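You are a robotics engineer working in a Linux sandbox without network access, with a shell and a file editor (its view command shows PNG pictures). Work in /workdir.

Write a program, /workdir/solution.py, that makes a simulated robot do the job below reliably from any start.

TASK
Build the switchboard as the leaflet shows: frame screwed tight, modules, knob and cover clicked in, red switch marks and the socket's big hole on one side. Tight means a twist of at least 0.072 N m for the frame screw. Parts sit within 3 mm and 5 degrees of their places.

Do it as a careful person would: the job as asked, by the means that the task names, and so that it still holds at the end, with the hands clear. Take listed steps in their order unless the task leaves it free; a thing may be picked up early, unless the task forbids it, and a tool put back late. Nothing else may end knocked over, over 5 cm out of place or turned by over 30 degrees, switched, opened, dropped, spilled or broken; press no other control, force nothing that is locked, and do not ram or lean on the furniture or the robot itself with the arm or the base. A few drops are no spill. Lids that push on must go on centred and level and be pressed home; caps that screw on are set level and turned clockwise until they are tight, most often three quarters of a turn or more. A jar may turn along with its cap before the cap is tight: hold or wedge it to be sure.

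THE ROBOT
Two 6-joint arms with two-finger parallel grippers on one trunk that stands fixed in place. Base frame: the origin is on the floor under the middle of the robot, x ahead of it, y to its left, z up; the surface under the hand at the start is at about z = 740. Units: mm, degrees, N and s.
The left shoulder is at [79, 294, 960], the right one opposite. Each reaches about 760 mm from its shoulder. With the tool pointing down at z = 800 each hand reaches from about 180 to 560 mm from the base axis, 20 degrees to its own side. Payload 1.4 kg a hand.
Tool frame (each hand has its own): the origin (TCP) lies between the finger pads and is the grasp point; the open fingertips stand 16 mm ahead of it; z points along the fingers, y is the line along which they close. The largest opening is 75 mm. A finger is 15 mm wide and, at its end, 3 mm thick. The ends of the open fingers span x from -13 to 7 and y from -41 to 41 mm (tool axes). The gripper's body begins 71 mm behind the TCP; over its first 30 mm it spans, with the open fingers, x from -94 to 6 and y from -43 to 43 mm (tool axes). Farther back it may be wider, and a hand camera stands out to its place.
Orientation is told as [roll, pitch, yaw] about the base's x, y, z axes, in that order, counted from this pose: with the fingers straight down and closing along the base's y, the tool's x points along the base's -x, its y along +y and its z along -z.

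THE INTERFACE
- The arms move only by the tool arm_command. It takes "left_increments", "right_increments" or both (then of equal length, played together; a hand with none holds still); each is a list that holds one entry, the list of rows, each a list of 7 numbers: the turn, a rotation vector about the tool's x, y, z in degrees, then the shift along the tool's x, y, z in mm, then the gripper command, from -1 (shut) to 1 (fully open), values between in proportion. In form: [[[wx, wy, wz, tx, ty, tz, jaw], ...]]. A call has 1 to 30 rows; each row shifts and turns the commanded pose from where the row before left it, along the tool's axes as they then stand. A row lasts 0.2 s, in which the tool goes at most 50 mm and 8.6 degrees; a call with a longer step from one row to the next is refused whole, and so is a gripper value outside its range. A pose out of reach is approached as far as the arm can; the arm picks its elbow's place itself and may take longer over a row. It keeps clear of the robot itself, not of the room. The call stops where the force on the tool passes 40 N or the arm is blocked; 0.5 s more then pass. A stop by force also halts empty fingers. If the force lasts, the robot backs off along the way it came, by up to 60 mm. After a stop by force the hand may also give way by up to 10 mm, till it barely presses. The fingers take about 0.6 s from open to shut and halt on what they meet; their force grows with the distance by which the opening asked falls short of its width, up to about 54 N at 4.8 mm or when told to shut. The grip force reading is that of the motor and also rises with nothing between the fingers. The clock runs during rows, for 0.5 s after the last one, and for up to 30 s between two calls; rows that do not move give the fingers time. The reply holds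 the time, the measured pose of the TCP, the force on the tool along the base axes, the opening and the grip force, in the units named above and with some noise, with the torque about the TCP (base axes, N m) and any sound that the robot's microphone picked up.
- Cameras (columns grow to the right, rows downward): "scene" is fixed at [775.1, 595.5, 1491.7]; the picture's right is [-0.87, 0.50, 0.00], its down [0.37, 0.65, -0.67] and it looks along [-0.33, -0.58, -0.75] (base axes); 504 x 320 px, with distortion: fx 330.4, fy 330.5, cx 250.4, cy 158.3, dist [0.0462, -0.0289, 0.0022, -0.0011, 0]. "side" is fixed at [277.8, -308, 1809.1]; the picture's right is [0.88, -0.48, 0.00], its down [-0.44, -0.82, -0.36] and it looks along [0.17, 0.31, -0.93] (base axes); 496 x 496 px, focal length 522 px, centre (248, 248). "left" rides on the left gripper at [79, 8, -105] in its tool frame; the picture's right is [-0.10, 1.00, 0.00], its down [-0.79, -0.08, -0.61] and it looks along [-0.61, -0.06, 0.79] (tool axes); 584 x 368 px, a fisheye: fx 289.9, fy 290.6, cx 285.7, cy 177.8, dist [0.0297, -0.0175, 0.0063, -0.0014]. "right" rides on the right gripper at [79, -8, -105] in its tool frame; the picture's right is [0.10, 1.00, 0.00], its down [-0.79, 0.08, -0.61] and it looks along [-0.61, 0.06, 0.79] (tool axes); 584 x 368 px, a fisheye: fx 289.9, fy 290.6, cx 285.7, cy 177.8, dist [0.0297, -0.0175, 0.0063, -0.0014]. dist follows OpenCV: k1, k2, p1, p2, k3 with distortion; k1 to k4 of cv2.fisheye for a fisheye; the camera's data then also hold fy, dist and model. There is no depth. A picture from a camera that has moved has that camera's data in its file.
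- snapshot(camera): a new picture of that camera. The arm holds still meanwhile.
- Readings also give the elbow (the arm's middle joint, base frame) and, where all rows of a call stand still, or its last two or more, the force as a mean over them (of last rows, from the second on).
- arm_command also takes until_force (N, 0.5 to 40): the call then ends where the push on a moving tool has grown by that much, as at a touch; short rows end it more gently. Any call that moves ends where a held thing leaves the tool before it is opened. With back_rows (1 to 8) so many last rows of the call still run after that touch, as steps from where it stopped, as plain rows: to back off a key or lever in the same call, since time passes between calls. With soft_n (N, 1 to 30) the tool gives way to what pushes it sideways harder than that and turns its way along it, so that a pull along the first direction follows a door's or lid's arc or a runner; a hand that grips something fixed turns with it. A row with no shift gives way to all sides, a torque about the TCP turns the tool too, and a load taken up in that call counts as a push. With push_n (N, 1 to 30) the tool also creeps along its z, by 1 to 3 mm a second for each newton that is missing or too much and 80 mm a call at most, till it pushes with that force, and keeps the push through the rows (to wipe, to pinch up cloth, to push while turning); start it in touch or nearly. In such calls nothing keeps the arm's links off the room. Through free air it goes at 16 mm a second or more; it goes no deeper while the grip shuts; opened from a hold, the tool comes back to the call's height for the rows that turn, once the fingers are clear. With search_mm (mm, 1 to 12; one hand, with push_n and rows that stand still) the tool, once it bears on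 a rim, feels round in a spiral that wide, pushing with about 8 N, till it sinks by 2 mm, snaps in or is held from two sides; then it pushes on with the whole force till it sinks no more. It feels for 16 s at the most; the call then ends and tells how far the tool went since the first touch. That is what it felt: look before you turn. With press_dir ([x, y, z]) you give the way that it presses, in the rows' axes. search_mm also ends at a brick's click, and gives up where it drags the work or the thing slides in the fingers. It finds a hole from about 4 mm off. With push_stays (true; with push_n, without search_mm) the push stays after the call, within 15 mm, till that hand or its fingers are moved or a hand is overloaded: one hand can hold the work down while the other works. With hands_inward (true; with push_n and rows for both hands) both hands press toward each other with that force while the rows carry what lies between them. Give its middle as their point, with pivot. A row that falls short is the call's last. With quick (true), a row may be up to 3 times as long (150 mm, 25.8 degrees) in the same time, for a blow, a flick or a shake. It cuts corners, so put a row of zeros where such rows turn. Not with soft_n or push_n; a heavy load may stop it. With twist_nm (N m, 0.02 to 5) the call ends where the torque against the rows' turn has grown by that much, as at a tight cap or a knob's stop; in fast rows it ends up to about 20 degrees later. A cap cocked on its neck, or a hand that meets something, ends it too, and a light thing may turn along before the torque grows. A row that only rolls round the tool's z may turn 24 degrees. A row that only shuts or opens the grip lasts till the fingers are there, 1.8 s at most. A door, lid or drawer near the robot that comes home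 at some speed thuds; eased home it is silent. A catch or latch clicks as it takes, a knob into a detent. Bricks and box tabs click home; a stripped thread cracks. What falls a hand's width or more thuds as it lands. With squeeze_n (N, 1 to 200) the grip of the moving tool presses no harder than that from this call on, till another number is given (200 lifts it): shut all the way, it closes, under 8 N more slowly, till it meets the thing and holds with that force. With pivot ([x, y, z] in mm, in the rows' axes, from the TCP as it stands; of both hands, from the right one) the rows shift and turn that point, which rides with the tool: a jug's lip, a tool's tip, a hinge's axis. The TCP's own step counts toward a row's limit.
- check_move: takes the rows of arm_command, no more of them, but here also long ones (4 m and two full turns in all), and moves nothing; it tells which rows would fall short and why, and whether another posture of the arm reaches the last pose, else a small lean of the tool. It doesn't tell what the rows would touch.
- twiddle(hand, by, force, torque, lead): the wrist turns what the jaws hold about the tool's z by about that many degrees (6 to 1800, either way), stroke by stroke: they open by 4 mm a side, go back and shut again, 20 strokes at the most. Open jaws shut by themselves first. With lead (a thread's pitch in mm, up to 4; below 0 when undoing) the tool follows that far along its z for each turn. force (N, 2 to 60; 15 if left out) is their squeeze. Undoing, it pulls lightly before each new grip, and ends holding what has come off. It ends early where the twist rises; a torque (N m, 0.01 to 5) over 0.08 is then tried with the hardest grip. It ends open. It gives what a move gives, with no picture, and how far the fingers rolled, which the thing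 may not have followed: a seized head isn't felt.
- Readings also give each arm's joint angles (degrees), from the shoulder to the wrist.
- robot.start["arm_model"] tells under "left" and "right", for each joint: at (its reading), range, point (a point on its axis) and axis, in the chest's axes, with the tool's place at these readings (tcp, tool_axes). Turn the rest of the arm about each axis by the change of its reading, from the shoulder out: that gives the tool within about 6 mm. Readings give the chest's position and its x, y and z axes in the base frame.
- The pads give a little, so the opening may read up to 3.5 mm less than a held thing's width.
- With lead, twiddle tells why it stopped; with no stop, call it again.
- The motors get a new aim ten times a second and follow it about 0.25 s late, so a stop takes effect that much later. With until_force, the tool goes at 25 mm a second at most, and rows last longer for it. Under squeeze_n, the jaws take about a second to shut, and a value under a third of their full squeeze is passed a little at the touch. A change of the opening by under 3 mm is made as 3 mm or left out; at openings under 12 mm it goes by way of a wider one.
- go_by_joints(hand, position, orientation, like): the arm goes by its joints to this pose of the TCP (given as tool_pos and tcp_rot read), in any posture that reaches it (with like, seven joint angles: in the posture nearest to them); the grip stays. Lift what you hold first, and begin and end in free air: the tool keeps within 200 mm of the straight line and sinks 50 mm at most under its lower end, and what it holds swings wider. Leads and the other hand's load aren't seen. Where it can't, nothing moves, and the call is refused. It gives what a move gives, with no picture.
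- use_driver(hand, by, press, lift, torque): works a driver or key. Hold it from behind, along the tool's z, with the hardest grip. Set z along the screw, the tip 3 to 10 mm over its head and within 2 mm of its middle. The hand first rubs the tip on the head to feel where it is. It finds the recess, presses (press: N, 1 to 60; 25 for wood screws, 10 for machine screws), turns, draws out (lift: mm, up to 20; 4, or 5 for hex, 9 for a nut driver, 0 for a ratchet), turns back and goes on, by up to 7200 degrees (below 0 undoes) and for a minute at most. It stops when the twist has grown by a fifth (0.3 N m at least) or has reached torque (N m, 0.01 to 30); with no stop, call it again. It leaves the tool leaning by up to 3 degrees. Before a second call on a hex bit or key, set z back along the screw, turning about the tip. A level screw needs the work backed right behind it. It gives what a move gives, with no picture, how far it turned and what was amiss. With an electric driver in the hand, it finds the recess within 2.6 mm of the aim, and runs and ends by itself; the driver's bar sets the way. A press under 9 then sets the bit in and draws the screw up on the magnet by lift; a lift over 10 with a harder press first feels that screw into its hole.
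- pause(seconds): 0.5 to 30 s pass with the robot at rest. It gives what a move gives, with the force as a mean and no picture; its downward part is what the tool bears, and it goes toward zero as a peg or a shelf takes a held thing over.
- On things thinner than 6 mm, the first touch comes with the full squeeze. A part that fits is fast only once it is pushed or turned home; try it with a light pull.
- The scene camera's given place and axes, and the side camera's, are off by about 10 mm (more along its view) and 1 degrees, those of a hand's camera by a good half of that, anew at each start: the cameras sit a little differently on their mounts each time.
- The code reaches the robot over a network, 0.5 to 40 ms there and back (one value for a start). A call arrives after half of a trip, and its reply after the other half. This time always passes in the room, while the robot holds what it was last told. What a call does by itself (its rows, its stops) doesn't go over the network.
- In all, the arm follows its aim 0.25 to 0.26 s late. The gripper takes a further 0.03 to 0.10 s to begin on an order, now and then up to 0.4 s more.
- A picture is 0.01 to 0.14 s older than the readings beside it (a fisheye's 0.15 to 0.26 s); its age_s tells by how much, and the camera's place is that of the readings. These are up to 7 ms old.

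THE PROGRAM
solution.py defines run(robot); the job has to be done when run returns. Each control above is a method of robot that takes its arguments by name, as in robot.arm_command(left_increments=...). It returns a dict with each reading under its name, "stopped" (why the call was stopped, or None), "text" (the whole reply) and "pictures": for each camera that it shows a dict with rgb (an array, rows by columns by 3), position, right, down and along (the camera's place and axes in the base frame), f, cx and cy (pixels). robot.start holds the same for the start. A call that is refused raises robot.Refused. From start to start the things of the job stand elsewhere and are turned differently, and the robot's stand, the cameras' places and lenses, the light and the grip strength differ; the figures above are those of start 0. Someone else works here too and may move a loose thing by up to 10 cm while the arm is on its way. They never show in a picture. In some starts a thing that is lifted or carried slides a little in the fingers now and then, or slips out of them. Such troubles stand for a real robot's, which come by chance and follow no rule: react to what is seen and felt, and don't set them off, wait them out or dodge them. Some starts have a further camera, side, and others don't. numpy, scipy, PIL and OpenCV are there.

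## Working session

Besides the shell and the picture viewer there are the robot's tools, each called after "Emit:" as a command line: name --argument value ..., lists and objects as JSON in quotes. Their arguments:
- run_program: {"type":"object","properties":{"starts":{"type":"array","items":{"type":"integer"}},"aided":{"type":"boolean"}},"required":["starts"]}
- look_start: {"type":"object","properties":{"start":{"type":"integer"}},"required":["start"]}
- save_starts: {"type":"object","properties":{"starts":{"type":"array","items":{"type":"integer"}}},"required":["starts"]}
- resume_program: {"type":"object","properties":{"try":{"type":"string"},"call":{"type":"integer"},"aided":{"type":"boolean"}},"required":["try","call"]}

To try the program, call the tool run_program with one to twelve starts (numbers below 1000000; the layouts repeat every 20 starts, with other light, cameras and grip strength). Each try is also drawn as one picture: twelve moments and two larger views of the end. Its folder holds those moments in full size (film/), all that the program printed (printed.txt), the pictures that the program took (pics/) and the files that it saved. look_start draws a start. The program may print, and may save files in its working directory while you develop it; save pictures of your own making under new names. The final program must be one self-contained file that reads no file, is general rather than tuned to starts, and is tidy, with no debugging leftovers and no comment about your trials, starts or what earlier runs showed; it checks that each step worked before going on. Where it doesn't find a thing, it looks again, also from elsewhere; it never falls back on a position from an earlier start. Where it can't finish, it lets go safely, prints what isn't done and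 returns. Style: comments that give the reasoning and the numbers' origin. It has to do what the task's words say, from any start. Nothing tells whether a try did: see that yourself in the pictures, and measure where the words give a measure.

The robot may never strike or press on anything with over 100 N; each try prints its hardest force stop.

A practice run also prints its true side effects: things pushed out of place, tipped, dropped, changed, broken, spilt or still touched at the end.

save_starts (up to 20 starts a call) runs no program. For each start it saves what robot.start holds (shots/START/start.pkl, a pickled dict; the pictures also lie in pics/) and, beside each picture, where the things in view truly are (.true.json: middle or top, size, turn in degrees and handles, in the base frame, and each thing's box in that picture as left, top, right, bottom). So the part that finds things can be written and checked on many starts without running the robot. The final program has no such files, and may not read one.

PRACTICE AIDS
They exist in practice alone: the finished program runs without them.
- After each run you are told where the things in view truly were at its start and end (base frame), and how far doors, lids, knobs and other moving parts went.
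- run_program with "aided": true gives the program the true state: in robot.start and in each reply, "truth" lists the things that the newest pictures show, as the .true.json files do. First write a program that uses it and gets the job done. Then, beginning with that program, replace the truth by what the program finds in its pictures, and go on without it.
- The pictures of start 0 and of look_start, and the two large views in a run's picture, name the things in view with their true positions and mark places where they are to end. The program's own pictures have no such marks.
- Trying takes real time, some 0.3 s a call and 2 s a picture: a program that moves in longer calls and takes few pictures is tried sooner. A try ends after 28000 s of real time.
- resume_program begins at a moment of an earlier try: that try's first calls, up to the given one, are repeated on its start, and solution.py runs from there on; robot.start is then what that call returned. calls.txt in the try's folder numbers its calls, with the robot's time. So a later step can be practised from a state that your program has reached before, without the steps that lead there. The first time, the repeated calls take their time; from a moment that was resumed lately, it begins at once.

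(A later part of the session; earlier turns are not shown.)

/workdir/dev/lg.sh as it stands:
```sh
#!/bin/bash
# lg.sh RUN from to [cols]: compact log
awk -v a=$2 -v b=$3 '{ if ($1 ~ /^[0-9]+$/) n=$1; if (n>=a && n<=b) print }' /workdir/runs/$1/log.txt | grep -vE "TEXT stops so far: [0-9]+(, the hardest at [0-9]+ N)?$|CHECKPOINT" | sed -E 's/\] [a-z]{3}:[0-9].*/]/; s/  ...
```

```bash
cd /workdir && for s in 9 11; do echo == $s; dev/lg.sh 029_start$s 0 2000 | grep -E "held|PRINT" | awk '{print}' | sed -E 's/ held //; s/dgrip //' | cut -c1-135; done | head -110
```

```text
== 9
frame 0.89 [1.1 -0 1.5 -0 -0.2 0.1] [572 -76.6 773.1][-0.4 0.9 0] true [572, -76, 778] y-90 t1 z [771, 785]
frame 0.93 [0.1 0 -0 0 -0.1 -0] [470.7 -75 815.1][0.1 -0.1 -0] true [471, -75, 820] y-90 t0 z [815, 825]
frame 0.93 [0 0 -0 0 -0 -0] [471.2 -74.5 804.1][0.4 -0.6 0] true [471, -74, 809] y-90 t1 z [803, 815]
screw 0.81 [-0.4 0.2 0 0.3 2.2 0] [623.2 -306.2 765.8][-0.1 2.4 2.4] true [624, -306, 777] y-90 t3 z [765, 788]
screw 0.74 [0 0.1 0 0.2 0.2 0] [470.4 73 817.8][0.1 0.3 2.7] true [470, 73, 829] y-90 t4 z [817, 840]
screw 0.75 [-0.1 0.1 -0 0.2 0.5 0] [470.2 74.9 804.9][0.3 0.7 2.7] true [470, 75, 816] y-90 t4 z [805, 827]
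screw 0.66 [-0.1 0.2 0.5 0.3 1.1 0] [622.7 -346.3 765.8][-1.1 2.2 2.5] true [623, -345, 778] y-90 t3 z [766, 789]
screw 0.96 [1.7 0.5 1.3 1 -7 0] [472 -222 821.6][1.3 -7.1 2.3] true [471, -222, 832] y-90 t4 z [821, 844]
screw 0.92 [0.5 0.1 -0.5 0.4 0.2 0] [468.8 -221.9 802.7][0.3 0.2 2.4] true [468, -222, 814] y-90 t6 z [802, 825]
fuse 0.90 [0.3 -0.1 0.1 -0.3 -0 0] [459.4 144.5 766.3][-0.1 0.3 0.7] true [460, 145, 783] y-90 t0 z [766, 801]
fuse 0.84 [0.1 -0 -0.1 -0 -0 0.1] [470.4 50.6 815.8][-0 0.1 0.2] true [470, 52, 833] y-90 t0 z [816, 850]
fuse 0.87 [0.1 0 -0.1 0.1 -0.1 0] [469.3 51.2 803.3][0.2 0.3 -0] true [469, 52, 821] y-90 t0 z [804, 838]
indicator 0.94 [0.1 -0.1 -0.1 -0.1 -0.3 -0] [456.9 265.5 764.4][0.1 0.3 0.1] true [458, 265, 780] y-90 t1 z [763, 797]
indicator 0.88 [-0.1 -0 -0.1 -0.1 0.2 -0] [469.6 26.1 815.6][0.1 0.5 0] true [470, 27, 833] y-90 t1 z [815, 850]
indicator 0.87 [-0 -0 -0 -0.1 0.1 -0] [470.2 25.2 805.3][-0 0.6 0] true [470, 26, 822] y-90 t1 z [805, 839]
switch 0.82 [1.1 -0.1 0.7 -0.4 -0.6 -0] [548 144.9 765.3][0 -0.1 -0.1] true [549, 146, 782] y-90 t0 z [765, 800]
switch 0.82 [0 -0.1 -0.1 -0.2 0 -0] [470.3 -1 817.6][-0.6 0.1 -0.5] true [470, 0, 835] y-91 t1 z [817, 852]
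switch 0.83 [0 -0 -0 -0 -0 -0] [470.2 -0 803.6][-0.1 0.4 -0.1] true [470, 1, 821] y-90 t1 z [803, 838]
711 PRINT Trouble with clicking in the switch in slot 3: the switch does not snap in
switch 0.93 [0.1 -0.2 -0.2 -0.4 0 0] [550.4 204.5 764.9][0.2 -0 0.3] true [551, 204, 782] y-90 t0 z [765, 799]
switch 0.76 [0.1 0.1 -0 0.1 -0.1 0] [467.9 -21.8 807.9][0.6 0.9 0.1] true [468, -21, 825] y-90 t1 z [807, 843]
switch 0.80 [0 -0 -0 0 -0 0] [471.6 -25.2 808][-0.1 0.1 0] true [472, -24, 825] y-90 t0 z [808, 843]
switch 0.84 [-0.2 0.1 -0.7 0.1 -0.3 -0.1] [647.3 205.3 769.8][0.8 -1.1 -0] true [645, 205, 788] y-90 t1 z [771, 806]
switch 0.80 [-0.1 0.1 -0.2 0.2 0.4 0] [468.3 -45 806.3][1.1 1.5 0] true [468, -44, 823] y-90 t2 z [805, 842]
switch 0.71 [-0 -0 -0 -0 0.1 0] [470.3 -50.5 803.9][-0.4 0.6 -0.2] true [470, -49, 821] y-90 t1 z [804, 839]
switch 0.74 [-0.1 -0.1 -0.3 -0.3 -0.1 -0.2] [552.3 265.8 763.4][0.5 -0.1 0.4] true [552, 266, 781] y-89 t1 z [763, 798]
switch 0.64 [-0 -0 -0 -0.1 -0 -0.1] [469.3 -71.7 807][0.9 0.8 -0.1] true [469, -70, 824] y-90 t2 z [806, 842]
switch 0.65 [0 -0.1 -0.1 -0.1 0 0] [470.8 -74.8 805.7][-0.3 0.2 0] true [470, -73, 823] y-90 t0 z [805, 840]
bell 0.81 [0.4 -0.1 0.3 -0.4 -0.8 -0.3] [461.7 204.4 764.9][0.3 -0.5 -0] true [463, 204, 781] y-90 t0 z [763, 798]
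bell 0.82 [-0.1 -0.1 -0.1 -0.2 0.2 0] [471.5 -99.7 812.1][0.2 0.6 -0] true [472, -98, 829] y-90 t1 z [811, 847]
bell 0.62 [-0 0 0.1 0 -0.1 0] [469.2 -98.4 800.9][0.1 0.5 -0] true [469, -97, 818] y-90 t1 z [800, 836]
dimmer 0.48 [2.2 0 0.2 0.1 -7.9 -0.1] [461 -310.3 766.6][-0.1 -7.4 0.1] true [461, -309, 787] y-90 t0 z [767, 808]
1229 PRINT Trouble with setting the dimmer in slot 8: the right arm does not reach [471, -137, 855]
dimmer 0.47 [-0 0.1 0.1 0.1 -0.1 0] [459.2 -309.4 778.2][-0 -0.4 0] true [461, -308, 799] y-90 t7 z [775, 823]
dimmer 0.47 [-0 -0 0.1 0 -0 -0] [459.8 -310.9 766.3][-0.4 -0.1 0.1] true [462, -309, 787] y-90 t8 z [763, 811]
dimmer 0.50 [0.7 0 -0.1 0.2 -3.7 0.1] [460 -310 769.6][0.5 -10.3 -0.4] true [459, -309, 789] y-90 t1 z [768, 809]
dimmer 0.38 [0 0 0 0 0 0] [468.2 -139.6 811.8][-0.3 0.7 0.1] true [471, -138, 831] y-90 t11 z [806, 856]
dimmer 0.36 [0 0 0 0 0 0] [470.2 -137.3 806.4][-0 0.4 -0.3] true [473, -136, 826] y-90 t11 z [801, 851]
1379 PRINT Trouble with clicking in the dimmer in slot 8: the dimmer does not snap in
1467 PRINT Trouble with clicking in the dimmer in slot 8: the dimmer does not snap in
1549 PRINT Trouble with clicking in the dimmer in slot 8: the dimmer does not snap in
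1631 PRINT Trouble with clicking in the dimmer in slot 8: the dimmer does not snap in
1634 PRINT GAVE UP 21 clicking in the dimmer in slot 8
1638 PRINT real 4666 s
== 11
frame 0.85 [0.6 0 1.3 0.2 -0 -0] [572.1 -76.3 771.4][-0.5 1.2 0.1] true [571, -76, 777] y-90 t1 z [769, 784]
frame 0.90 [-0 0 0 -0 0 -0] [470.2 -76 814.3][0 0.2 0] true [470, -76, 820] y-90 t0 z [814, 825]
frame 0.82 [0 0 0 0 -0 -0] [470.5 -73.6 805.9][0.6 -0.6 0.2] true [470, -73, 811] y-90 t1 z [804, 818]
screw 0.61 [-1 -0.3 0 -0.5 1.8 -0] [621.7 -305.3 766.3][-1.1 2 0.8] true [624, -305, 778] y-90 t2 z [767, 789]
screw 0.57 [-0.7 -0 0.4 -0.3 -0.6 0] [469.3 73.8 817.6][-0.1 -0.7 0.7] true [471, 75, 829] y-90 t4 z [817, 840]
screw 0.70 [-0.5 -0.1 0.3 0 -0.5 -0] [468.2 73 806][-0.2 -0.7 0.6] true [470, 75, 817] y-90 t3 z [805, 828]
screw 0.61 [-0.4 -0 -0.1 0.1 2 -0] [621.1 -345.4 766][-1 3.5 0.4] true [623, -345, 777] y-90 t4 z [766, 789]
screw 0.68 [-0 0.2 -0 0.3 0.2 0] [467.9 -222.5 816.3][-0 0.3 0.3] true [469, -223, 828] y-90 t5 z [816, 839]
screw 0.83 [-0.8 0.2 1.3 0.6 -3.7 0] [468 -222.2 810.4][0.8 -4.3 0.2] true [470, -222, 821] y-90 t6 z [809, 832]
fuse 0.84 [1 -0 0.9 0.2 0 0.1] [459.9 144.8 765.9][0.4 0.4 0.3] true [460, 144, 783] y-90 t1 z [766, 801]
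fuse 0.75 [0.1 0 -0 0 -0.1 0.1] [471.4 49.7 818.7][0.1 -0.2 0.3] true [471, 51, 837] y-90 t1 z [819, 854]
fuse 0.73 [0 0 -0 0.1 -0 0.1] [468.8 50.9 802.6][0.4 0.1 0.3] true [468, 51, 821] y-90 t1 z [803, 838]
fuse 0.73 [0 0 -0 0.1 0 0] [468.2 52.1 799][0.7 0.5 0.1] true [467, 52, 817] y-90 t1 z [799, 835]
fuse 0.71 [-0 0 -0 0.1 0.1 0] [470 51.1 801.3][0.4 0.2 0.3] true [469, 51, 820] y-90 t1 z [802, 837]
indicator 0.94 [0.2 -0.1 0.1 -0.1 -0.5 0] [458.1 266.3 767.2][0.1 -0.2 0.3] true [458, 265, 783] y-90 t0 z [766, 800]
indicator 0.85 [-0.1 0 -0 0 0.1 -0] [469.8 26.6 814][0.5 0.7 0.1] true [469, 27, 832] y-90 t1 z [814, 849]
indicator 0.82 [-0.1 0 -0 0 0.1 -0] [469 25.4 802][0.4 0.7 0] true [468, 26, 820] y-90 t1 z [802, 837]
switch 0.80 [0.5 -0.2 0.4 -0.4 -0.6 -0] [549.5 144.8 763.8][0.1 -0.5 -0] true [549, 146, 781] y-90 t0 z [764, 799]
switch 0.82 [-0 -0 0.1 -0.1 -0 -0] [469.9 1.5 814.2][0.2 0.3 0.1] true [469, 2, 832] y-90 t1 z [814, 850]
switch 0.80 [-0 -0.1 0 -0.1 -0 -0] [471.3 -0.7 807.3][-0 0.2 0.2] true [471, 0, 825] y-90 t1 z [807, 843]
switch 0.77 [0.4 0 0.3 0.1 0.1 -0] [550.8 205.1 761.9][0.9 0.3 0] true [550, 205, 779] y-90 t1 z [761, 797]
switch 0.73 [-0 -0.1 0 -0.1 -0.1 0] [471.4 -24.3 815.2][-0.4 0.2 0.1] true [470, -23, 833] y-90 t0 z [815, 850]
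switch 0.79 [0.1 -0 -0 -0 -0.1 0] [470.4 -24.8 804.4][0.1 0.5 0] true [470, -23, 822] y-90 t1 z [804, 840]
switch 0.73 [-0.1 0.1 -0.1 0.2 0.1 -0.3] [641.4 205.4 758.5][1.2 0.3 0.3] true [640, 205, 776] y-90 t1 z [759, 794]
switch 0.60 [0 -0.1 -0.1 -0.1 -0 -0] [470.5 -49.5 812.9][0.1 0.6 0.1] true [470, -48, 830] y-90 t1 z [813, 848]
switch 0.59 [0 -0.1 -0 -0.1 -0 0] [471.2 -50.4 806.2][-0 0.6 0.1] true [470, -49, 824] y-90 t1 z [806, 842]
1031 PRINT Trouble with clicking in the switch in slot 5: the switch does not snap in
switch 0.69 [-0.3 -0.1 -0.5 -0.3 -0.1 -0.1] [551.4 266 759.8][0.7 -0.2 0.4] true [551, 266, 777] y-90 t1 z [760, 794]
switch 0.62 [-0 -0 -0 0 -0.1 -0] [468.4 -72.5 808][0.9 0.8 -0.1] true [468, -71, 826] y-90 t2 z [808, 844]
switch 0.58 [0 -0 -0 -0 -0 0] [469.9 -75.5 805.3][0.1 0.5 -0] true [469, -74, 823] y-90 t1 z [805, 841]
bell 0.73 [0.1 -0.1 0.3 -0.3 -0.4 -0.1] [458.9 207.8 761.6][0.9 -0.1 0.6] true [460, 208, 778] y-90 t1 z [760, 795]
bell 0.55 [-0.2 -0 -0 -0.1 0.1 -0] [472 -99.1 810.9][0.5 0.7 0.2] true [472, -98, 828] y-90 t1 z [810, 846]
bell 0.57 [-0.1 0 0 0 0 0] [468.8 -99 802.7][-0 0.5 -0.1] true [469, -98, 820] y-90 t1 z [802, 837]
dimmer 0.72 [0.2 0.1 0.2 0.1 0.2 -0.1] [461.3 -309.3 766.5][0.1 -0.4 -0.3] true [462, -308, 787] y-90 t0 z [766, 808]
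dimmer 0.68 [0 0 0.1 0.1 -0.1 0.1] [471 -137.1 817.1][0.4 0.2 0.3] true [471, -136, 838] y-90 t0 z [817, 858]
dimmer 0.63 [-0 0.1 0.1 0.1 -0 0.1] [470.6 -137.8 805][0.2 0.3 0.1] true [471, -136, 825] y-90 t1 z [805, 846]
socket 0.86 [0.4 0.1 0.5 0.1 -0.2 -0.1] [459.9 -394.7 766.2][-0.1 0.1 -0.2] true [461, -393, 782] y-90 t0 z [766, 797]
socket 0.74 [-0.1 0 0.2 0.1 0 0.1] [471 -188.5 814.4][0.4 0.4 0.2] true [472, -187, 830] y-90 t1 z [814, 846]
socket 0.71 [-0.1 -0 0.1 0 0.1 0] [469.3 -187.4 802.5][0.1 0.8 -0.1] true [470, -186, 818] y-90 t1 z [802, 834]
knob 0.79 [0 0 -0 -0 -0 0] [546 -309.8 766.1][-0.4 -0.8 0.7] true [547, -309, 774] y-90 t1 z [766, 783]
knob 0.56 [0 0 0.1 0.1 -0.3 0] [471.7 -138.2 840.4][0.4 -0.4 0.8] true [473, -137, 848] y-90 t1 z [840, 856]
knob 0.62 [-0 0 0 -0 -0.1 0] [473.2 -136.9 831.2][0.4 -0.9 0.7] true [474, -135, 839] y-90 t1 z [830, 847]
cover 0.68 [0.3 -0 0.2 0 0.1 -0.1] [674.6 -76.5 768.6][0 1.3 -0.1] true [676, -75, 774] y-90 t1 z [768, 781]
cover 0.54 [-0.3 0.1 0.2 0.1 0 0.1] [466.3 -74.7 833.8][-0 1.7 0.5] true [466, -73, 838] y-89 t1 z [831, 845]
cover 0.65 [0.1 0 0 0 0 -0.1] [469.1 -72.8 812.9][-0.4 0.8 0.1] true [468, -72, 821] y-90 t1 z [814, 828]
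cover 0.63 [-0.2 0 0.1 0 0 0] [471 -73 808.7][-0 0.1 0.2] true [470, -72, 817] y-89 t0 z [811, 822]
cover 0.53 [-0.1 0 0 0 0 -0] [472.4 -75.5 801.5][0.1 0.3 -0.2] true [473, -75, 810] y-90 t0 z [803, 816]
cover 0.59 [-0.2 0 0.1 0 0 0] [472.5 -75.2 800.2][-0.1 0.6 -0.2] true [472, -76, 809] y-90 t0 z [803, 816]
cover 0.60 [-0.1 0 0.1 0 0 0] [471.4 -75.4 801.3][-0.2 0.5 -0.2] true [470, -76, 811] y-90 t0 z [804, 817]
1532 PRINT real 4375 s
```

```bash
cd /workdir && dev/lg.sh 029_start9 583 750 | grep -v "moved frame" | grep -vE "rest<|move<go|close_in|pick" | cut -c1-150 | sed -E 's/ w [0-9.]+//' | head -120
```

```text
583 LOOK left [0.6 -0.4 -0 0 -0 0.1]
 moved indicator 0.93 [0.6 -0 0.2 0 0.2 0.2] [470.3 25.2 772.2][-0 0.5 0.1] true [471, 26, 789] y-90 t0 z [772, 805]
583 STEP 10 setting the switch in slot 3
588 LOOK left [-0.2 -1 -1 -0.1 -0 0.1]
 moved indicator 0.98 [-0 0.2 0 -0 0 -0.1] [470.2 25.1 772.2][-0 0.6 0] true [471, 26, 789] y-90 t0 z [772, 805]
591 LOOK left [0 -0.4 -0.2 -0 -0 0]
 moved indicator 0.97 [0.1 -0.1 -0 -0 -0 -0] [470.2 25.1 772.2][-0.1 0.5 0.1] true [471, 26, 789] y-90 t0 z [772, 805]
592 l 3 [546.5 144.3 780.8] lag [-1.7 2.5 -0.6] F [1.1 -0.3 1] miss [-0.5 -0.2 -1.6] creep
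593 l 1 [545.9 144.8 775.6] lag [-0.6 2.2 0.3] F [-7 1.4 1.4] miss [-1.1 0.3 -0.9] creep
594 l 1 [545.4 145 774.1] lag [0.9 1.7 -0.3] F [-2.7 0.2 0.9] miss [-1.5 0.6 0.7] creep
595 l 1 [548.8 143.8 769.2] lag [-0.9 2.3 1.9] F [9.4 -4 -2.1] miss [1.7 -0.7 -2.2] creep
596 l 1 [545.4 145 766.3] lag [0.6 1.8 6.2] F [6.3 -2.2 -1.7] miss [-1.5 0.6 -4.1] creep
598 l 3 [543.2 144.6 783.4] lag [1.5 0.9 9.4] F [-0.1 0.3 -0.5] move<rise
600 LOOK left [-0.3 0.3 0.4 0 0.1 -0]
 held switch 0.82 dgrip [1.1 -0.1 0.7 -0.4 -0.6 -0] [548 144.9 765.3][0 -0.1 -0.1] true [549, 146, 782] y-90 t0 z [765, 800]
 moved indicator 1.00 [0 -0 0 0 -0 -0] [470.2 25.1 772.3][-0 0.5 0.1] true [471, 26, 789] y-90 t0 z [772, 805]
605 LOOK left [0.5 0.3 0.1 0.1 -0 0]
 held switch 0.82 dgrip [0 -0.1 -0.1 -0.2 0 -0] [470.3 -1 817.6][-0.6 0.1 -0.5] true [470, 0, 835] y-91 t1 z [817, 852]
 moved indicator 0.95 [-0 0 0 0 0 0.1] [470.2 25.1 772.3][-0 0.5 0.1] true [471, 26, 789] y-90 t0 z [772, 805]
608 LOOK left [-0.3 0.1 0 0 0 0]
 held switch 0.83 dgrip [0 -0 -0 -0 -0 -0] [470.2 -0 803.6][-0.1 0.4 -0.1] true [470, 1, 821] y-90 t1 z [803, 838]
 moved indicator 0.89 [-0 0 0 0 0 0] [470.2 25.2 772.3][0 0.5 0.2] true [471, 26, 789] y-90 t0 z [772, 805]
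609 l 1 [464.5 0.6 816.3] lag [0.7 1.8 0.1] F [-4.6 4.7 0.2] miss [-0.8 0.3 -1.7] creep
610 l 1 [465.6 1 815.9] lag [0.5 1.1 0.3] F [1.9 -0.3 0.3] miss [0.3 0.6 -0.2] creep
611 l 1 [466 1.2 814.2] lag [-0.1 0.2 0.6] F [-0.3 0.5 0.3] miss [0.7 0.8 -0.2] creep
612 l 1 [466.5 -0.4 813.9] lag [-1.2 1 -0.8] F [3.4 -2.2 0.3] miss [1 -0.8 1.4] creep
613 l 1 [465.4 -0.1 808.9] lag [-1.2 1.5 1] F [1.7 -2.5 0.8] miss [0 -0.4 -1.8] creep
614 l 1 [465.9 -0.2 807.5] lag [-1.8 2 2.3] F [1.5 -1.4 -0.2] miss [0.5 -0.5 -1.4] creep
615 l 1 [466 0.1 805.6] lag [-2.3 2.2 3.8] F [4.6 -4.6 0.4] miss [0.5 -0.2 -1.5] creep
616 l 1 [465.1 -0.6 805.7] lag [-1.9 3 3.3] F [-9.6 7.4 -1.6] miss [-0.4 -0.9 0.4] creep
617 l 1 [466.1 0.5 806] lag [-2.6 2.8 2.5] F [-6.7 5.9 -1.7] miss [0.7 0.1 0.7] creep
618 l 1 [465.8 0.1 805] lag [-3.1 3 1.3] F [3 -2.6 0.1] miss [0.4 -0.2 1.2] creep
619 l 6 [464.8 -0.6 801.6] lag [-11.3 10.6 -19.1] F [-0.9 0.3 5.9] bear_down<set_module
620 l 5 [465.1 0.1 799.2] lag [-17.7 15.3 -34] F [-1.9 1.9 9.4] bear_down<set_module
621 l 5 [464.6 -0.5 797.9] lag [-23.8 21.3 -48.9] F [-1 1.5 12.3] bear_down<set_module
622 l 4 [464.4 -0.1 797.1] lag [-28.4 25.4 -59.4] F [-2.5 1.7 17.4] bear_down<set_module
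623 l 5 [466.2 0.6 801.9] lag [-1.3 3.1 2.5] F [0 0.3 0] bear_down<set_module
624 l 3 [466.5 -0.6 804.3] lag [-1.7 4.2 0.1] F [-1.5 1.7 -0.4] grip<release
625 l 4 [466.7 -0.2 821.5] lag [-0.2 -0.2 7.8] F [3.1 -3.3 -2] move<rise
627 LOOK left [0 0 0.3 -0 0 -0]
 moved switch 0.90 [-0.3 -0.4 4.2 0.2 5 0.1] [469.7 0.2 784.2][0.2 5.3 -0.1] true [472, 1, 801] y-90 t5 z [781, 820]
627 STEP 11 clicking in the switch in slot 3
633 LOOK right [0.2 -0.3 0.4 -0 -0 -0.1]
 moved switch 0.83 [0.1 -0 -0.1 0.1 -0 -0] [469.9 0.1 784][0.3 5.3 -0.1] true [472, 1, 801] y-90 t5 z [781, 820]
634 r 2 [459.1 0.7 824.2] lag [0.3 -1.7 2] F [4.3 3.2 0.5] miss [0.3 0.7 -0.7] creep
635 r 1 [458.3 -0.8 819.8] lag [0.9 -0.9 4.1] F [9 7.7 0.1] miss [-0.6 -0.8 -2.1] creep
636 r 1 [458.7 -0 818.7] lag [1.1 -1 5.3] F [4.7 3.5 0.5] miss [-0.2 -0 -1.2] creep
637 r 1 [458.7 -0.1 818.5] lag [1.3 -0.9 4.7] F [2.2 2.5 -0.4] miss [-0.2 -0.1 0.6] creep
638 r 6 [454.8 -1.3 814.3] lag [-4.6 -7.3 -14.9] F [-2.9 -2 4.9] bear_down<click
639 r 5 [454.1 -2.2 811.3] lag [-8.4 -11.1 -30.1] F [-1.9 -1.2 8.6] bear_down<click
640 r 5 [454 -2.3 810.5] lag [-12.8 -15.5 -46.7] F [-3.2 -1.5 13.5] bear_down<click
641 r 4 [454.2 -2 809.6] lag [-15.7 -18.8 -57.3] F [-4.8 -1.1 16.6] bear_down<click
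642 r 4 [454.2 -2 809.1] lag [-18.7 -22.2 -68.7] F [-5 -1.5 21.1] bear_down<click
643 r 4 [454.2 -2 808.6] lag [-21.9 -25.7 -79.6] F [-0.5 1.2 24.2] bear_down<click
644 r 4 [453.3 -2.4 807.5] lag [-24.5 -29 -90] F [-5.4 -1.8 26.8] bear_down<click
645 r 4 [452.3 -3.4 804] lag [-24.3 -29.9 -95.1] F [-3.5 -1 28.4] bear_down<click
646 r 9 [477.5 10.5 817.3] lag [5.4 -2.7 3.1] F [-6.4 -3.9 -0.8] bear_down<click
647 r 3 [474.5 11 832.9] lag [3 -0.7 9.4] F [-3 -2.8 -2.1] move<rise
649 LOOK right [-0.1 -0.3 0.3 0 0 -0]
 moved switch 0.95 [0.4 0.1 9.7 -0 -4.9 0.1] [470.1 0.3 783.2][-0 -4.5 -0.1] true [470, 1, 799] y-90 t6 z [780, 819]
654 LOOK right [0.4 0.5 -0.1 -0 0 -0]
 moved switch 0.93 [-0 -0.2 0.1 -0 -0.1 -0] [470.1 0.1 783.2][-0.1 -4.7 -0.1] true [470, 1, 799] y-90 t6 z [780, 819]
655 r 2 [481.1 0.5 828] lag [3.1 -2.7 0.6] F [-4.1 -2.9 -0.4] miss [-0.4 0.3 4.3] creep
656 r 2 [482.7 2.2 823.2] lag [1.9 -4.7 -1.9] F [3.3 2.7 2.1] miss [1.2 1.9 2.4] creep
657 r 2 [482.1 -0.8 816.6] lag [1.2 -3.6 0.2] F [0.9 1.1 0.3] miss [0.6 -1.2 -2.1] creep
658 r 1 [481.1 -0.4 816.5] lag [1.4 -2.9 0.5] F [3 3.3 0.6] miss [-0.3 -0.7 -0.2] creep
659 r 6 [483.7 -0.7 812.7] lag [-14 -11.1 -21.7] F [1.6 1.5 5.7] bear_down<click
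660 r 5 [483.9 -0.5 809.9] lag [-25.3 -17.3 -37.1] F [0.9 2.2 10.4] bear_down<click
661 r 5 [483.2 0.2 808.7] lag [-36.3 -24.5 -53] F [3.1 1.4 14.5] bear_down<click
662 r 4 [482.6 0 806.9] lag [-44.8 -29.8 -62.2] F [1.1 1.1 17.3] bear_down<click
663 r 4 [481.6 0 806] lag [-52.8 -35.5 -72.8] F [1.1 0.7 20.1] bear_down<click
664 r 4 [480.2 -2 802.8] lag [-59.9 -39.3 -79.8] F [1 0.4 22.6] bear_down<click
665 r 4 [479.4 -1.5 801.9] lag [-67 -44.7 -91.6] F [0.3 -0.9 25.6] bear_down<click
666 r 4 [478.1 -2.9 796.7] lag [-70.4 -46.7 -93.4] F [-2.3 -1.3 26.6] bear_down<click
667 TEXT stopped in row 4 (right hand): the arm was blocked (hand on something outside); the commanded pose is now the measured one
667 r 4 [483.9 0.7 808.6] lag [-80.2 -52.9 -117.1] F [-1.5 -1 4.3] bear_down<click
668 r 5 [479.5 -3 827] lag [4 3.2 14.7] F [0.4 -0.4 -0.3] move<rise
670 LOOK right [-0.3 -0.3 0 -0 0 0]
 moved switch 0.91 [-0.3 -0.1 4.7 0.5 3.7 -0] [469.6 0.1 778.2][0.5 4.1 -0.2] true [472, 1, 795] y-90 t4 z [776, 814]
675 LOOK right [-0.2 -0.4 0.1 0.1 -0 0]
 moved switch 0.88 [-0.3 -0.1 0.3 0.1 0.1 -0.1] [469.3 0.1 778.5][0.6 4.2 -0.2] true [472, 1, 795] y-90 t4 z [776, 814]
676 r 2 [457.1 0.1 822.2] lag [-0.4 0.3 2.6] F [-4.6 -4 -0.1] miss [-0.9 0.3 3.5] creep
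677 r 2 [459.4 1.2 819.1] lag [-1.6 -0.8 -0.9] F [0.7 0.5 0.9] miss [1.3 1.2 3.4] creep
678 r 2 [457.4 -0.5 811.8] lag [-1.1 -0.5 1.1] F [-8.9 -8 -0.5] miss [-0.6 -0.3 -1.9] creep
679 r 1 [456.9 0.1 811.8] lag [0 -0.8 1] F [-2 -2 0.1] miss [-1.1 0.3 0.1] creep
680 r 6 [454.9 -0.3 808.5] lag [-8.1 -8.1 -19.4] F [-2.6 -2.1 6.5] bear_down<click
681 r 5 [455 -1.1 807.5] lag [-14 -12.6 -35.3] F [-0.8 -1 10.4] bear_down<click
682 r 5 [454.3 -1.3 805.5] lag [-19.7 -17.5 -48.2] F [-2 -1.8 14.7] bear_down<click
683 r 4 [453.9 -0.9 805] lag [-23.6 -21.6 -59.8] F [-2.7 -3.4 17.8] bear_down<click
684 r 4 [454.3 -1.6 804.4] lag [-28.1 -25 -69.9] F [-0.4 0.5 22.3] bear_down<click
685 r 4 [454.1 -1.7 803.7] lag [-32.6 -28.7 -80.1] F [-4 -1.6 24.7] bear_down<click
686 r 4 [452.8 -2.6 801.5] lag [-36 -31.7 -88.8] F [-3 -2.3 27.6] bear_down<click
687 r 4 [451.6 -4 796.8] lag [-36.9 -32.3 -93.3] F [-4 -2.5 28.3] bear_down<click
688 TEXT stopped in row 4 (right hand): the arm was blocked (hand on something outside); the commanded pose is now the measured one
688 r 4 [454.7 -0.8 808] lag [-41.5 -36.6 -117.1] F [-0.8 -0.5 3.5] bear_down<click
689 r 5 [451 -4 828.2] lag [3.5 2.8 12.8] F [-3.3 -3 -0.9] move<rise
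691 LOOK right [0.6 0.5 -0 -0 -0 -0.1]
 moved switch 0.92 [0.1 -0.4 5.7 0.4 -4 -0.2] [469.8 -0 779.2][0.4 -3.6 -0.3] true [471, 1, 794] y-90 t4 z [775, 813]
696 LOOK right [0.6 0.8 -0.3 -0 0 -0.1]
 moved switch 0.96 [-0.1 -0.1 -0.6 -0.1 0.6 0.1] [469.8 -0 778.5][0.3 -2.9 -0.3] true [471, 1, 794] y-90 t4 z [775, 813]
697 r 2 [483.3 -0.1 822] lag [-0.6 -2.2 4.9] F [4.5 3.1 0.4] miss [1.5 0.1 2.5] creep
698 r 2 [481.6 -1.5 815.2] lag [-0.4 -1.1 6.3] F [0.3 0.1 0.1] miss [-0.2 -1.1 -1.4] creep
699 r 1 [481.2 0 816.6] lag [0.1 -1.4 4.2] F [-9.9 -6.6 -0.7] miss [-0.5 0.4 2.1] creep
700 r 1 [483.4 0.2 816.4] lag [-1.5 -1.9 0.3] F [1.3 1.4 1.7] miss [1.6 0.4 3.9] creep
701 r 6 [481.1 -0.9 809.5] lag [-12.9 -9.8 -18.8] F [-1.2 -0.8 5.6] bear_down<click
702 r 6 [482.7 -1.3 807.7] lag [-22.8 -15.3 -39] F [-1.9 -1.8 11] bear_down<click
703 r 5 [482.8 -1.2 805.3] lag [-32.7 -21.3 -53.4] F [-2.7 -2.9 14.5] bear_down<click
704 r 4 [482.3 -0.7 804.5] lag [-39.9 -26.3 -65.5] F [0.6 -0.4 18.2] bear_down<click
705 r 4 [482.4 -1.3 803.7] lag [-47.5 -30.7 -76.1] F [-0.9 -0.9 22.2] bear_down<click
706 r 4 [480.8 -2.2 800.9] lag [-53.6 -34.6 -84.3] F [-0.7 -0.3 23.8] bear_down<click
707 r 4 [479.9 -3.1 796.4] lag [-60.1 -38.4 -92.9] F [-2.5 -2.6 27.4] bear_down<click
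708 TEXT stopped in row 4 (right hand): the arm was blocked (hand on something outside); the commanded pose is now the measured one
708 r 4 [483.5 -0.4 807] lag [-67.5 -43.2 -114.9] F [-0.1 -0.2 4.8] bear_down<click
709 r 5 [480.6 -3.1 828] lag [2.6 2.4 12] F [-9.9 -8.2 -1.4] move<rise
711 LOOK right [-0.5 -0.3 0.2 0 0 0]
 moved switch 0.94 [-0.4 0.1 2.9 0.7 3.8 -0.1] [469.5 0.1 776.3][0.7 4.2 -0.3] true [472, 1, 793] y-90 t4 z [774, 812]
711 PRINT Trouble with clicking in the switch in slot 3: the switch does not snap in
712 r 3 [480.2 -3.6 827.7] lag [1.2 0.1 7.1] F [-2.5 -1.7 0.4] grip<clear_hands
713 r 3 [479.6 -3.8 849.6] lag [0.5 0.1 8.1] F [-6.8 -4.4 -1.8] move<rise
718 LOOK right [-0.3 -0.8 0.3 0 -0 0]
```

```bash
cd /workdir && grep -n "def " old/60_job_ctx5.py | head -40; awk '/def set_module|def click_module|def fit_module|def press/{f=1} /def (set_knob|fit_knob|seat_frame|tighten|set_screw)/{f=0} f' old/60_job_ctx5.py | head -70; for s in 9 11; do echo == $s; dev/lg.sh 029_start$s 430 1450 | grep -E "STEP|snap|blocked|bear_down<set_module|moved (fuse|ind|swi|bell|dim|soc)" | awk '/STEP.*click/{print; print last; c=1; next} /STEP/{c=0} /moved/{last=$0} c&&/snap|blocked/{print}' | cut -c1-120; done
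```

```text
23:def grasp(x, y, z, lean, yaw=0.0):
29:def lowest(arm, tool):
39:    def __init__(self, robot):
45:    def one(self, kind):
50:    def park(self, arm):
54:    def travel(self, arm, goal, alone=True):
69:    def stand_over(self, arm, x, y, z):
76:    def survey(self):
107:    def choose(self, arms, grips, *places):
118:    def close_in(self, arm, goal, heights):
126:    def creep(self, arm, goal, heights):
133:    def pick(self, arm, thing, grip, opening, width, play=GRIPPED):
152:    def release(self, arm, opening):
159:    def jostled(self):
163:    def withdraw(self, arm, height=25):
168:    def feel_around(self, arm, point):
177:    def insert(self, arm, rim, depth):
181:        def goal():
184:        def height():
205:    def bear_down(self, arm, point, most):
227:    def nearer_first(self, place):
231:    def press(self, where, most, opening=0, across=False):
244:    def seat_frame(self):
248:        def place():
263:    def hole(self, side):
268:    def loose(self, kind):
271:    def set_screw(self, side):
283:    def tighten(self, side):
288:        def tool(yaw, z):
291:        def arc(start, end, z):
327:    def slot(self, y, thing):
334:    def set_module(self, kind, y):
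339:        def rim():
356:    def click_module(self, thing, y):
372:    def fit_knob(self):
376:        def rim():
    def press(self, where, most, opening=0, across=False):
        """Press on where() with the fingertips.  Returns the arm and whether it snapped."""
        arm = self.nearer_first(where())[0]
        # At a lean of 15 degrees the fingertips lie under the soft wrist and do not bend it.
        tips = [grasp(0, 0, 0, lean, -90 * arm.side * across) for lean in LEANS[3:]]
        arm, tip = self.choose([arm], tips, where())
        arm.open_to(opening)
        self.close_in(arm, lambda: where() @ tip, (12,))
        self.creep(arm, where() @ tip, (6, 3, 1, -1))
        return arm, self.bear_down(arm, FINGER_TIP, most)

    # -- the leaflet's steps

    def set_module(self, kind, y):
        frame = self.one('frame')
        thing = min(self.loose(kind), key=lambda thing: norm((thing.pose - frame.pose)[:3, 3]))
        seat = inverse(frame.pose) @ self.slot(y, thing)

        def rim():
            return frame.pose @ seat @ pose((0, 0, CORE_HEIGHT))

        arm, grip = self.choose(self.nearer_first(thing.pose), [
            grasp(-2 * np.cos(np.radians(yaw)), 0, 22.5, lean, yaw)
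            for lean in LEANS for yaw in (0, 180)], thing.pose, rim())
        width = 2 * thing.shape.most[1]
        self.pick(arm, thing, grip, width + 18, width)
        self.insert(arm, rim, 6)
        self.bear_down(arm, thing.grip[:3, 3], 17)
        self.release(arm, width + 10)
        thing.pose = raised(rim(), -12)
        self.scene.put(thing, ASKEW)
        self.built.append(thing)
        self.withdraw(arm)
        return thing

    def click_module(self, thing, y):
        top = CAP_TOP if thing.kind == 'dimmer' else thing.shape.most[2]
        for _ in range(TRIES):
            # A module that sits askew is pressed nearer to its high end.
            along = np.clip(4 * np.degrees(thing.pose[2, 0]), -14, 14)
            spot = apply(inverse(self.one('frame').pose) @ thing.pose, (along, 0, top))
            arm, snapped = self.press(lambda: upright(*apply(self.one('frame').pose, spot)),
                                      14 * (thing.kind == 'dimmer'))
            thing.pose = raised(self.slot(y, thing), 1.5)
            self.scene.put(thing, ASKEW)
            self.withdraw(arm)
            off = between(self.slot(y, thing), thing.pose)
            if thing.quality >= SEEN and off[2] < 1.3 + snapped and norm(off[3:5]) < 2 + snapped:
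                return
        raise Trouble(f'the {thing.kind} does not click in')

== 9
476 STEP 7 clicking in the fuse in slot 1
 moved fuse 0.97 [-0.9 -0 -7.5 -0 0.6 0] [469.8 50.3 772.5][-0 0.8 -0.2] true [470, 51, 789] y-90 t0 z [772, 807]
514 TEXT stopped in row 4 (left hand): the arm was blocked (hand on something outside); the commanded pose is now the me
562 STEP 9 clicking in the indicator in slot 2
 moved indicator 0.90 [-0.2 0.2 0.4 0.5 0.8 -0] [469.7 25.2 780.3][0.5 1.1 -0.2] true [470, 26, 797] y-90 t1 z [780, 814
579 TEXT heard: snap
627 STEP 11 clicking in the switch in slot 3
 moved switch 0.90 [-0.3 -0.4 4.2 0.2 5 0.1] [469.7 0.2 784.2][0.2 5.3 -0.1] true [472, 1, 801] y-90 t5 z [781, 820]
667 TEXT stopped in row 4 (right hand): the arm was blocked (hand on something outside); the commanded pose is now the m
688 TEXT stopped in row 4 (right hand): the arm was blocked (hand on something outside); the commanded pose is now the m
708 TEXT stopped in row 4 (right hand): the arm was blocked (hand on something outside); the commanded pose is now the m
711 PRINT Trouble with clicking in the switch in slot 3: the switch does not snap in
730 TEXT stopped in row 4 (right hand): the arm was blocked (hand on something outside); the commanded pose is now the m
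745 TEXT heard: snap
799 STEP 13 clicking in the switch in slot 4
 moved fuse 0.92 [-1.3 0.4 -0 -0 -0 0.1] [469.9 49.7 772.7][-1.2 0.6 -0.2] true [470, 51, 789] y-90 t0 z [772, 806]
839 TEXT stopped in row 4 (right hand): the arm was blocked (hand on something outside); the commanded pose is now the m
860 TEXT stopped in row 4 (right hand): the arm was blocked (hand on something outside); the commanded pose is now the m
877 TEXT heard: snap
929 STEP 15 clicking in the switch in slot 5
 moved switch 0.92 [-0.1 0.1 -1.7 0.3 0.8 0.1] [469.8 -50.1 778.3][0.3 1.3 0] true [470, -49, 795] y-90 t1 z [777, 813]
967 TEXT heard: snap
1020 STEP 17 clicking in the switch in slot 6
 moved switch 0.88 [-0.2 -0.1 -0.1 0.6 4.2 -0.1] [469.7 -75.3 779.9][0.6 4.7 -0.1] true [471, -74, 797] y-90 t5 z [778, 
1061 TEXT stopped in row 3 (right hand): the arm was blocked (hand on something outside); the commanded pose is now the 
1082 TEXT stopped in row 4 (right hand): the arm was blocked (hand on something outside); the commanded pose is now the 
1099 TEXT heard: snap
1148 STEP 19 clicking in the bell in slot 7
 moved bell 0.96 [0.2 0 0.4 0.6 0.9 -0] [469.5 -100.2 780.4][0.6 1.4 -0.1] true [471, -99, 797] y-90 t2 z [779, 815]
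1188 TEXT stopped in row 3 (right hand): the arm was blocked (hand on something outside); the commanded pose is now the 
1204 TEXT heard: snap
1296 STEP 21 clicking in the dimmer in slot 8
 moved dimmer 0.42 [-0 -0.2 -0 -0 -0 0] [469.7 -137.3 779.9][-0 0.5 -0.1] true [473, -136, 803] y-90 t26 z [774, 833]
1333 TEXT stopped in row 3 (right hand): the arm was blocked (hand on something outside); the commanded pose is now the 
1353 TEXT stopped in row 3 (right hand): the arm was blocked (hand on something outside); the commanded pose is now the 
1376 TEXT stopped in row 3 (right hand): the arm was blocked (hand on something outside); the commanded pose is now the 
1379 PRINT Trouble with clicking in the dimmer in slot 8: the dimmer does not snap in
1421 TEXT stopped in row 3 (right hand): the arm was blocked (hand on something outside); the commanded pose is now the 
1441 TEXT stopped in row 3 (right hand): the arm was blocked (hand on something outside); the commanded pose is now the 
== 11
525 STEP 7 clicking in the fuse in slot 1
 moved fuse 0.95 [-0.2 0 -3.4 0.2 1.5 -0] [469.8 49.9 776.4][0.4 1.7 -0] true [471, 50, 793] y-90 t1 z [776, 811]
539 TEXT heard: snap
586 STEP 9 clicking in the indicator in slot 2
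 moved indicator 0.93 [-0.3 0.2 1.3 0.1 4.9 0] [470 25 781.1][0.3 5.2 -0] true [472, 25, 798] y-90 t5 z [779, 817]
624 TEXT stopped in row 4 (left hand): the arm was blocked (hand on something outside); the commanded pose is now the me
639 TEXT heard: snap
689 STEP 11 clicking in the switch in slot 3
 moved fuse 0.79 [-1.5 0.6 0 -0 0 0.2] [470.3 49.2 772.5][-0.8 0.7 -0.1] true [470, 51, 789] y-90 t0 z [772, 806]
729 TEXT stopped in row 4 (right hand): the arm was blocked (hand on something outside); the commanded pose is now the m
749 TEXT stopped in row 4 (right hand): the arm was blocked (hand on something outside); the commanded pose is now the m
765 TEXT heard: snap
816 STEP 13 clicking in the switch in slot 4
 moved switch 0.85 [-0 0.1 0.2 0.5 0.9 0] [470.1 -25.3 780][0.6 1.3 0.1] true [470, -24, 797] y-90 t1 z [779, 814]
855 TEXT stopped in row 4 (right hand): the arm was blocked (hand on something outside); the commanded pose is now the m
875 TEXT stopped in row 4 (right hand): the arm was blocked (hand on something outside); the commanded pose is now the m
890 TEXT heard: snap
947 STEP 15 clicking in the switch in slot 5
 moved switch 0.77 [0.3 0.4 2 0.4 4.4 0.1] [470.3 -50.4 781.6][0.5 4.9 0.1] true [472, -49, 799] y-90 t5 z [779, 818]
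986 TEXT stopped in row 4 (right hand): the arm was blocked (hand on something outside); the commanded pose is now the m
1007 TEXT stopped in row 4 (right hand): the arm was blocked (hand on something outside); the commanded pose is now the 
1028 TEXT stopped in row 4 (right hand): the arm was blocked (hand on something outside); the commanded pose is now the 
1031 PRINT Trouble with clicking in the switch in slot 5: the switch does not snap in
1064 TEXT heard: snap
1120 STEP 17 clicking in the switch in slot 6
 moved switch 0.74 [-0.3 0 2 0.8 4.4 -0] [470.3 -75.5 781.6][0.9 4.9 0.1] true [472, -74, 799] y-90 t5 z [779, 818]
1156 TEXT heard: snap
1206 STEP 19 clicking in the bell in slot 7
 moved bell 0.80 [0.2 0.2 1.8 0.6 1 0.2] [470.3 -100.4 781.4][0.7 1.5 0.2] true [472, -99, 798] y-90 t2 z [780, 816]
1244 TEXT heard: snap
1294 STEP 21 clicking in the dimmer in slot 8
 moved dimmer 0.77 [-0.5 -0.3 -2.7 0.5 -1.1 0.1] [469.8 -137.9 776.9][0.5 -0.6 0.2] true [472, -137, 794] y-90 t0 z [773
1309 TEXT heard: snap
1359 STEP 23 clicking in the socket in slot 9
 moved socket 1.00 [0 -0.2 -5.6 0.3 0.3 -0] [470.5 -188 773.9][0.3 0.8 0.1] true [472, -186, 789] y-90 t0 z [773, 804]
1373 TEXT heard: snap
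1427 STEP 25 clicking the knob on
 moved socket 0.89 [0 -0 0 -0 -0 -0] [470.5 -188 772.5][0.1 0.6 0] true [472, -186, 788] y-90 t0 z [772, 803]
1440 TEXT heard: snap
```

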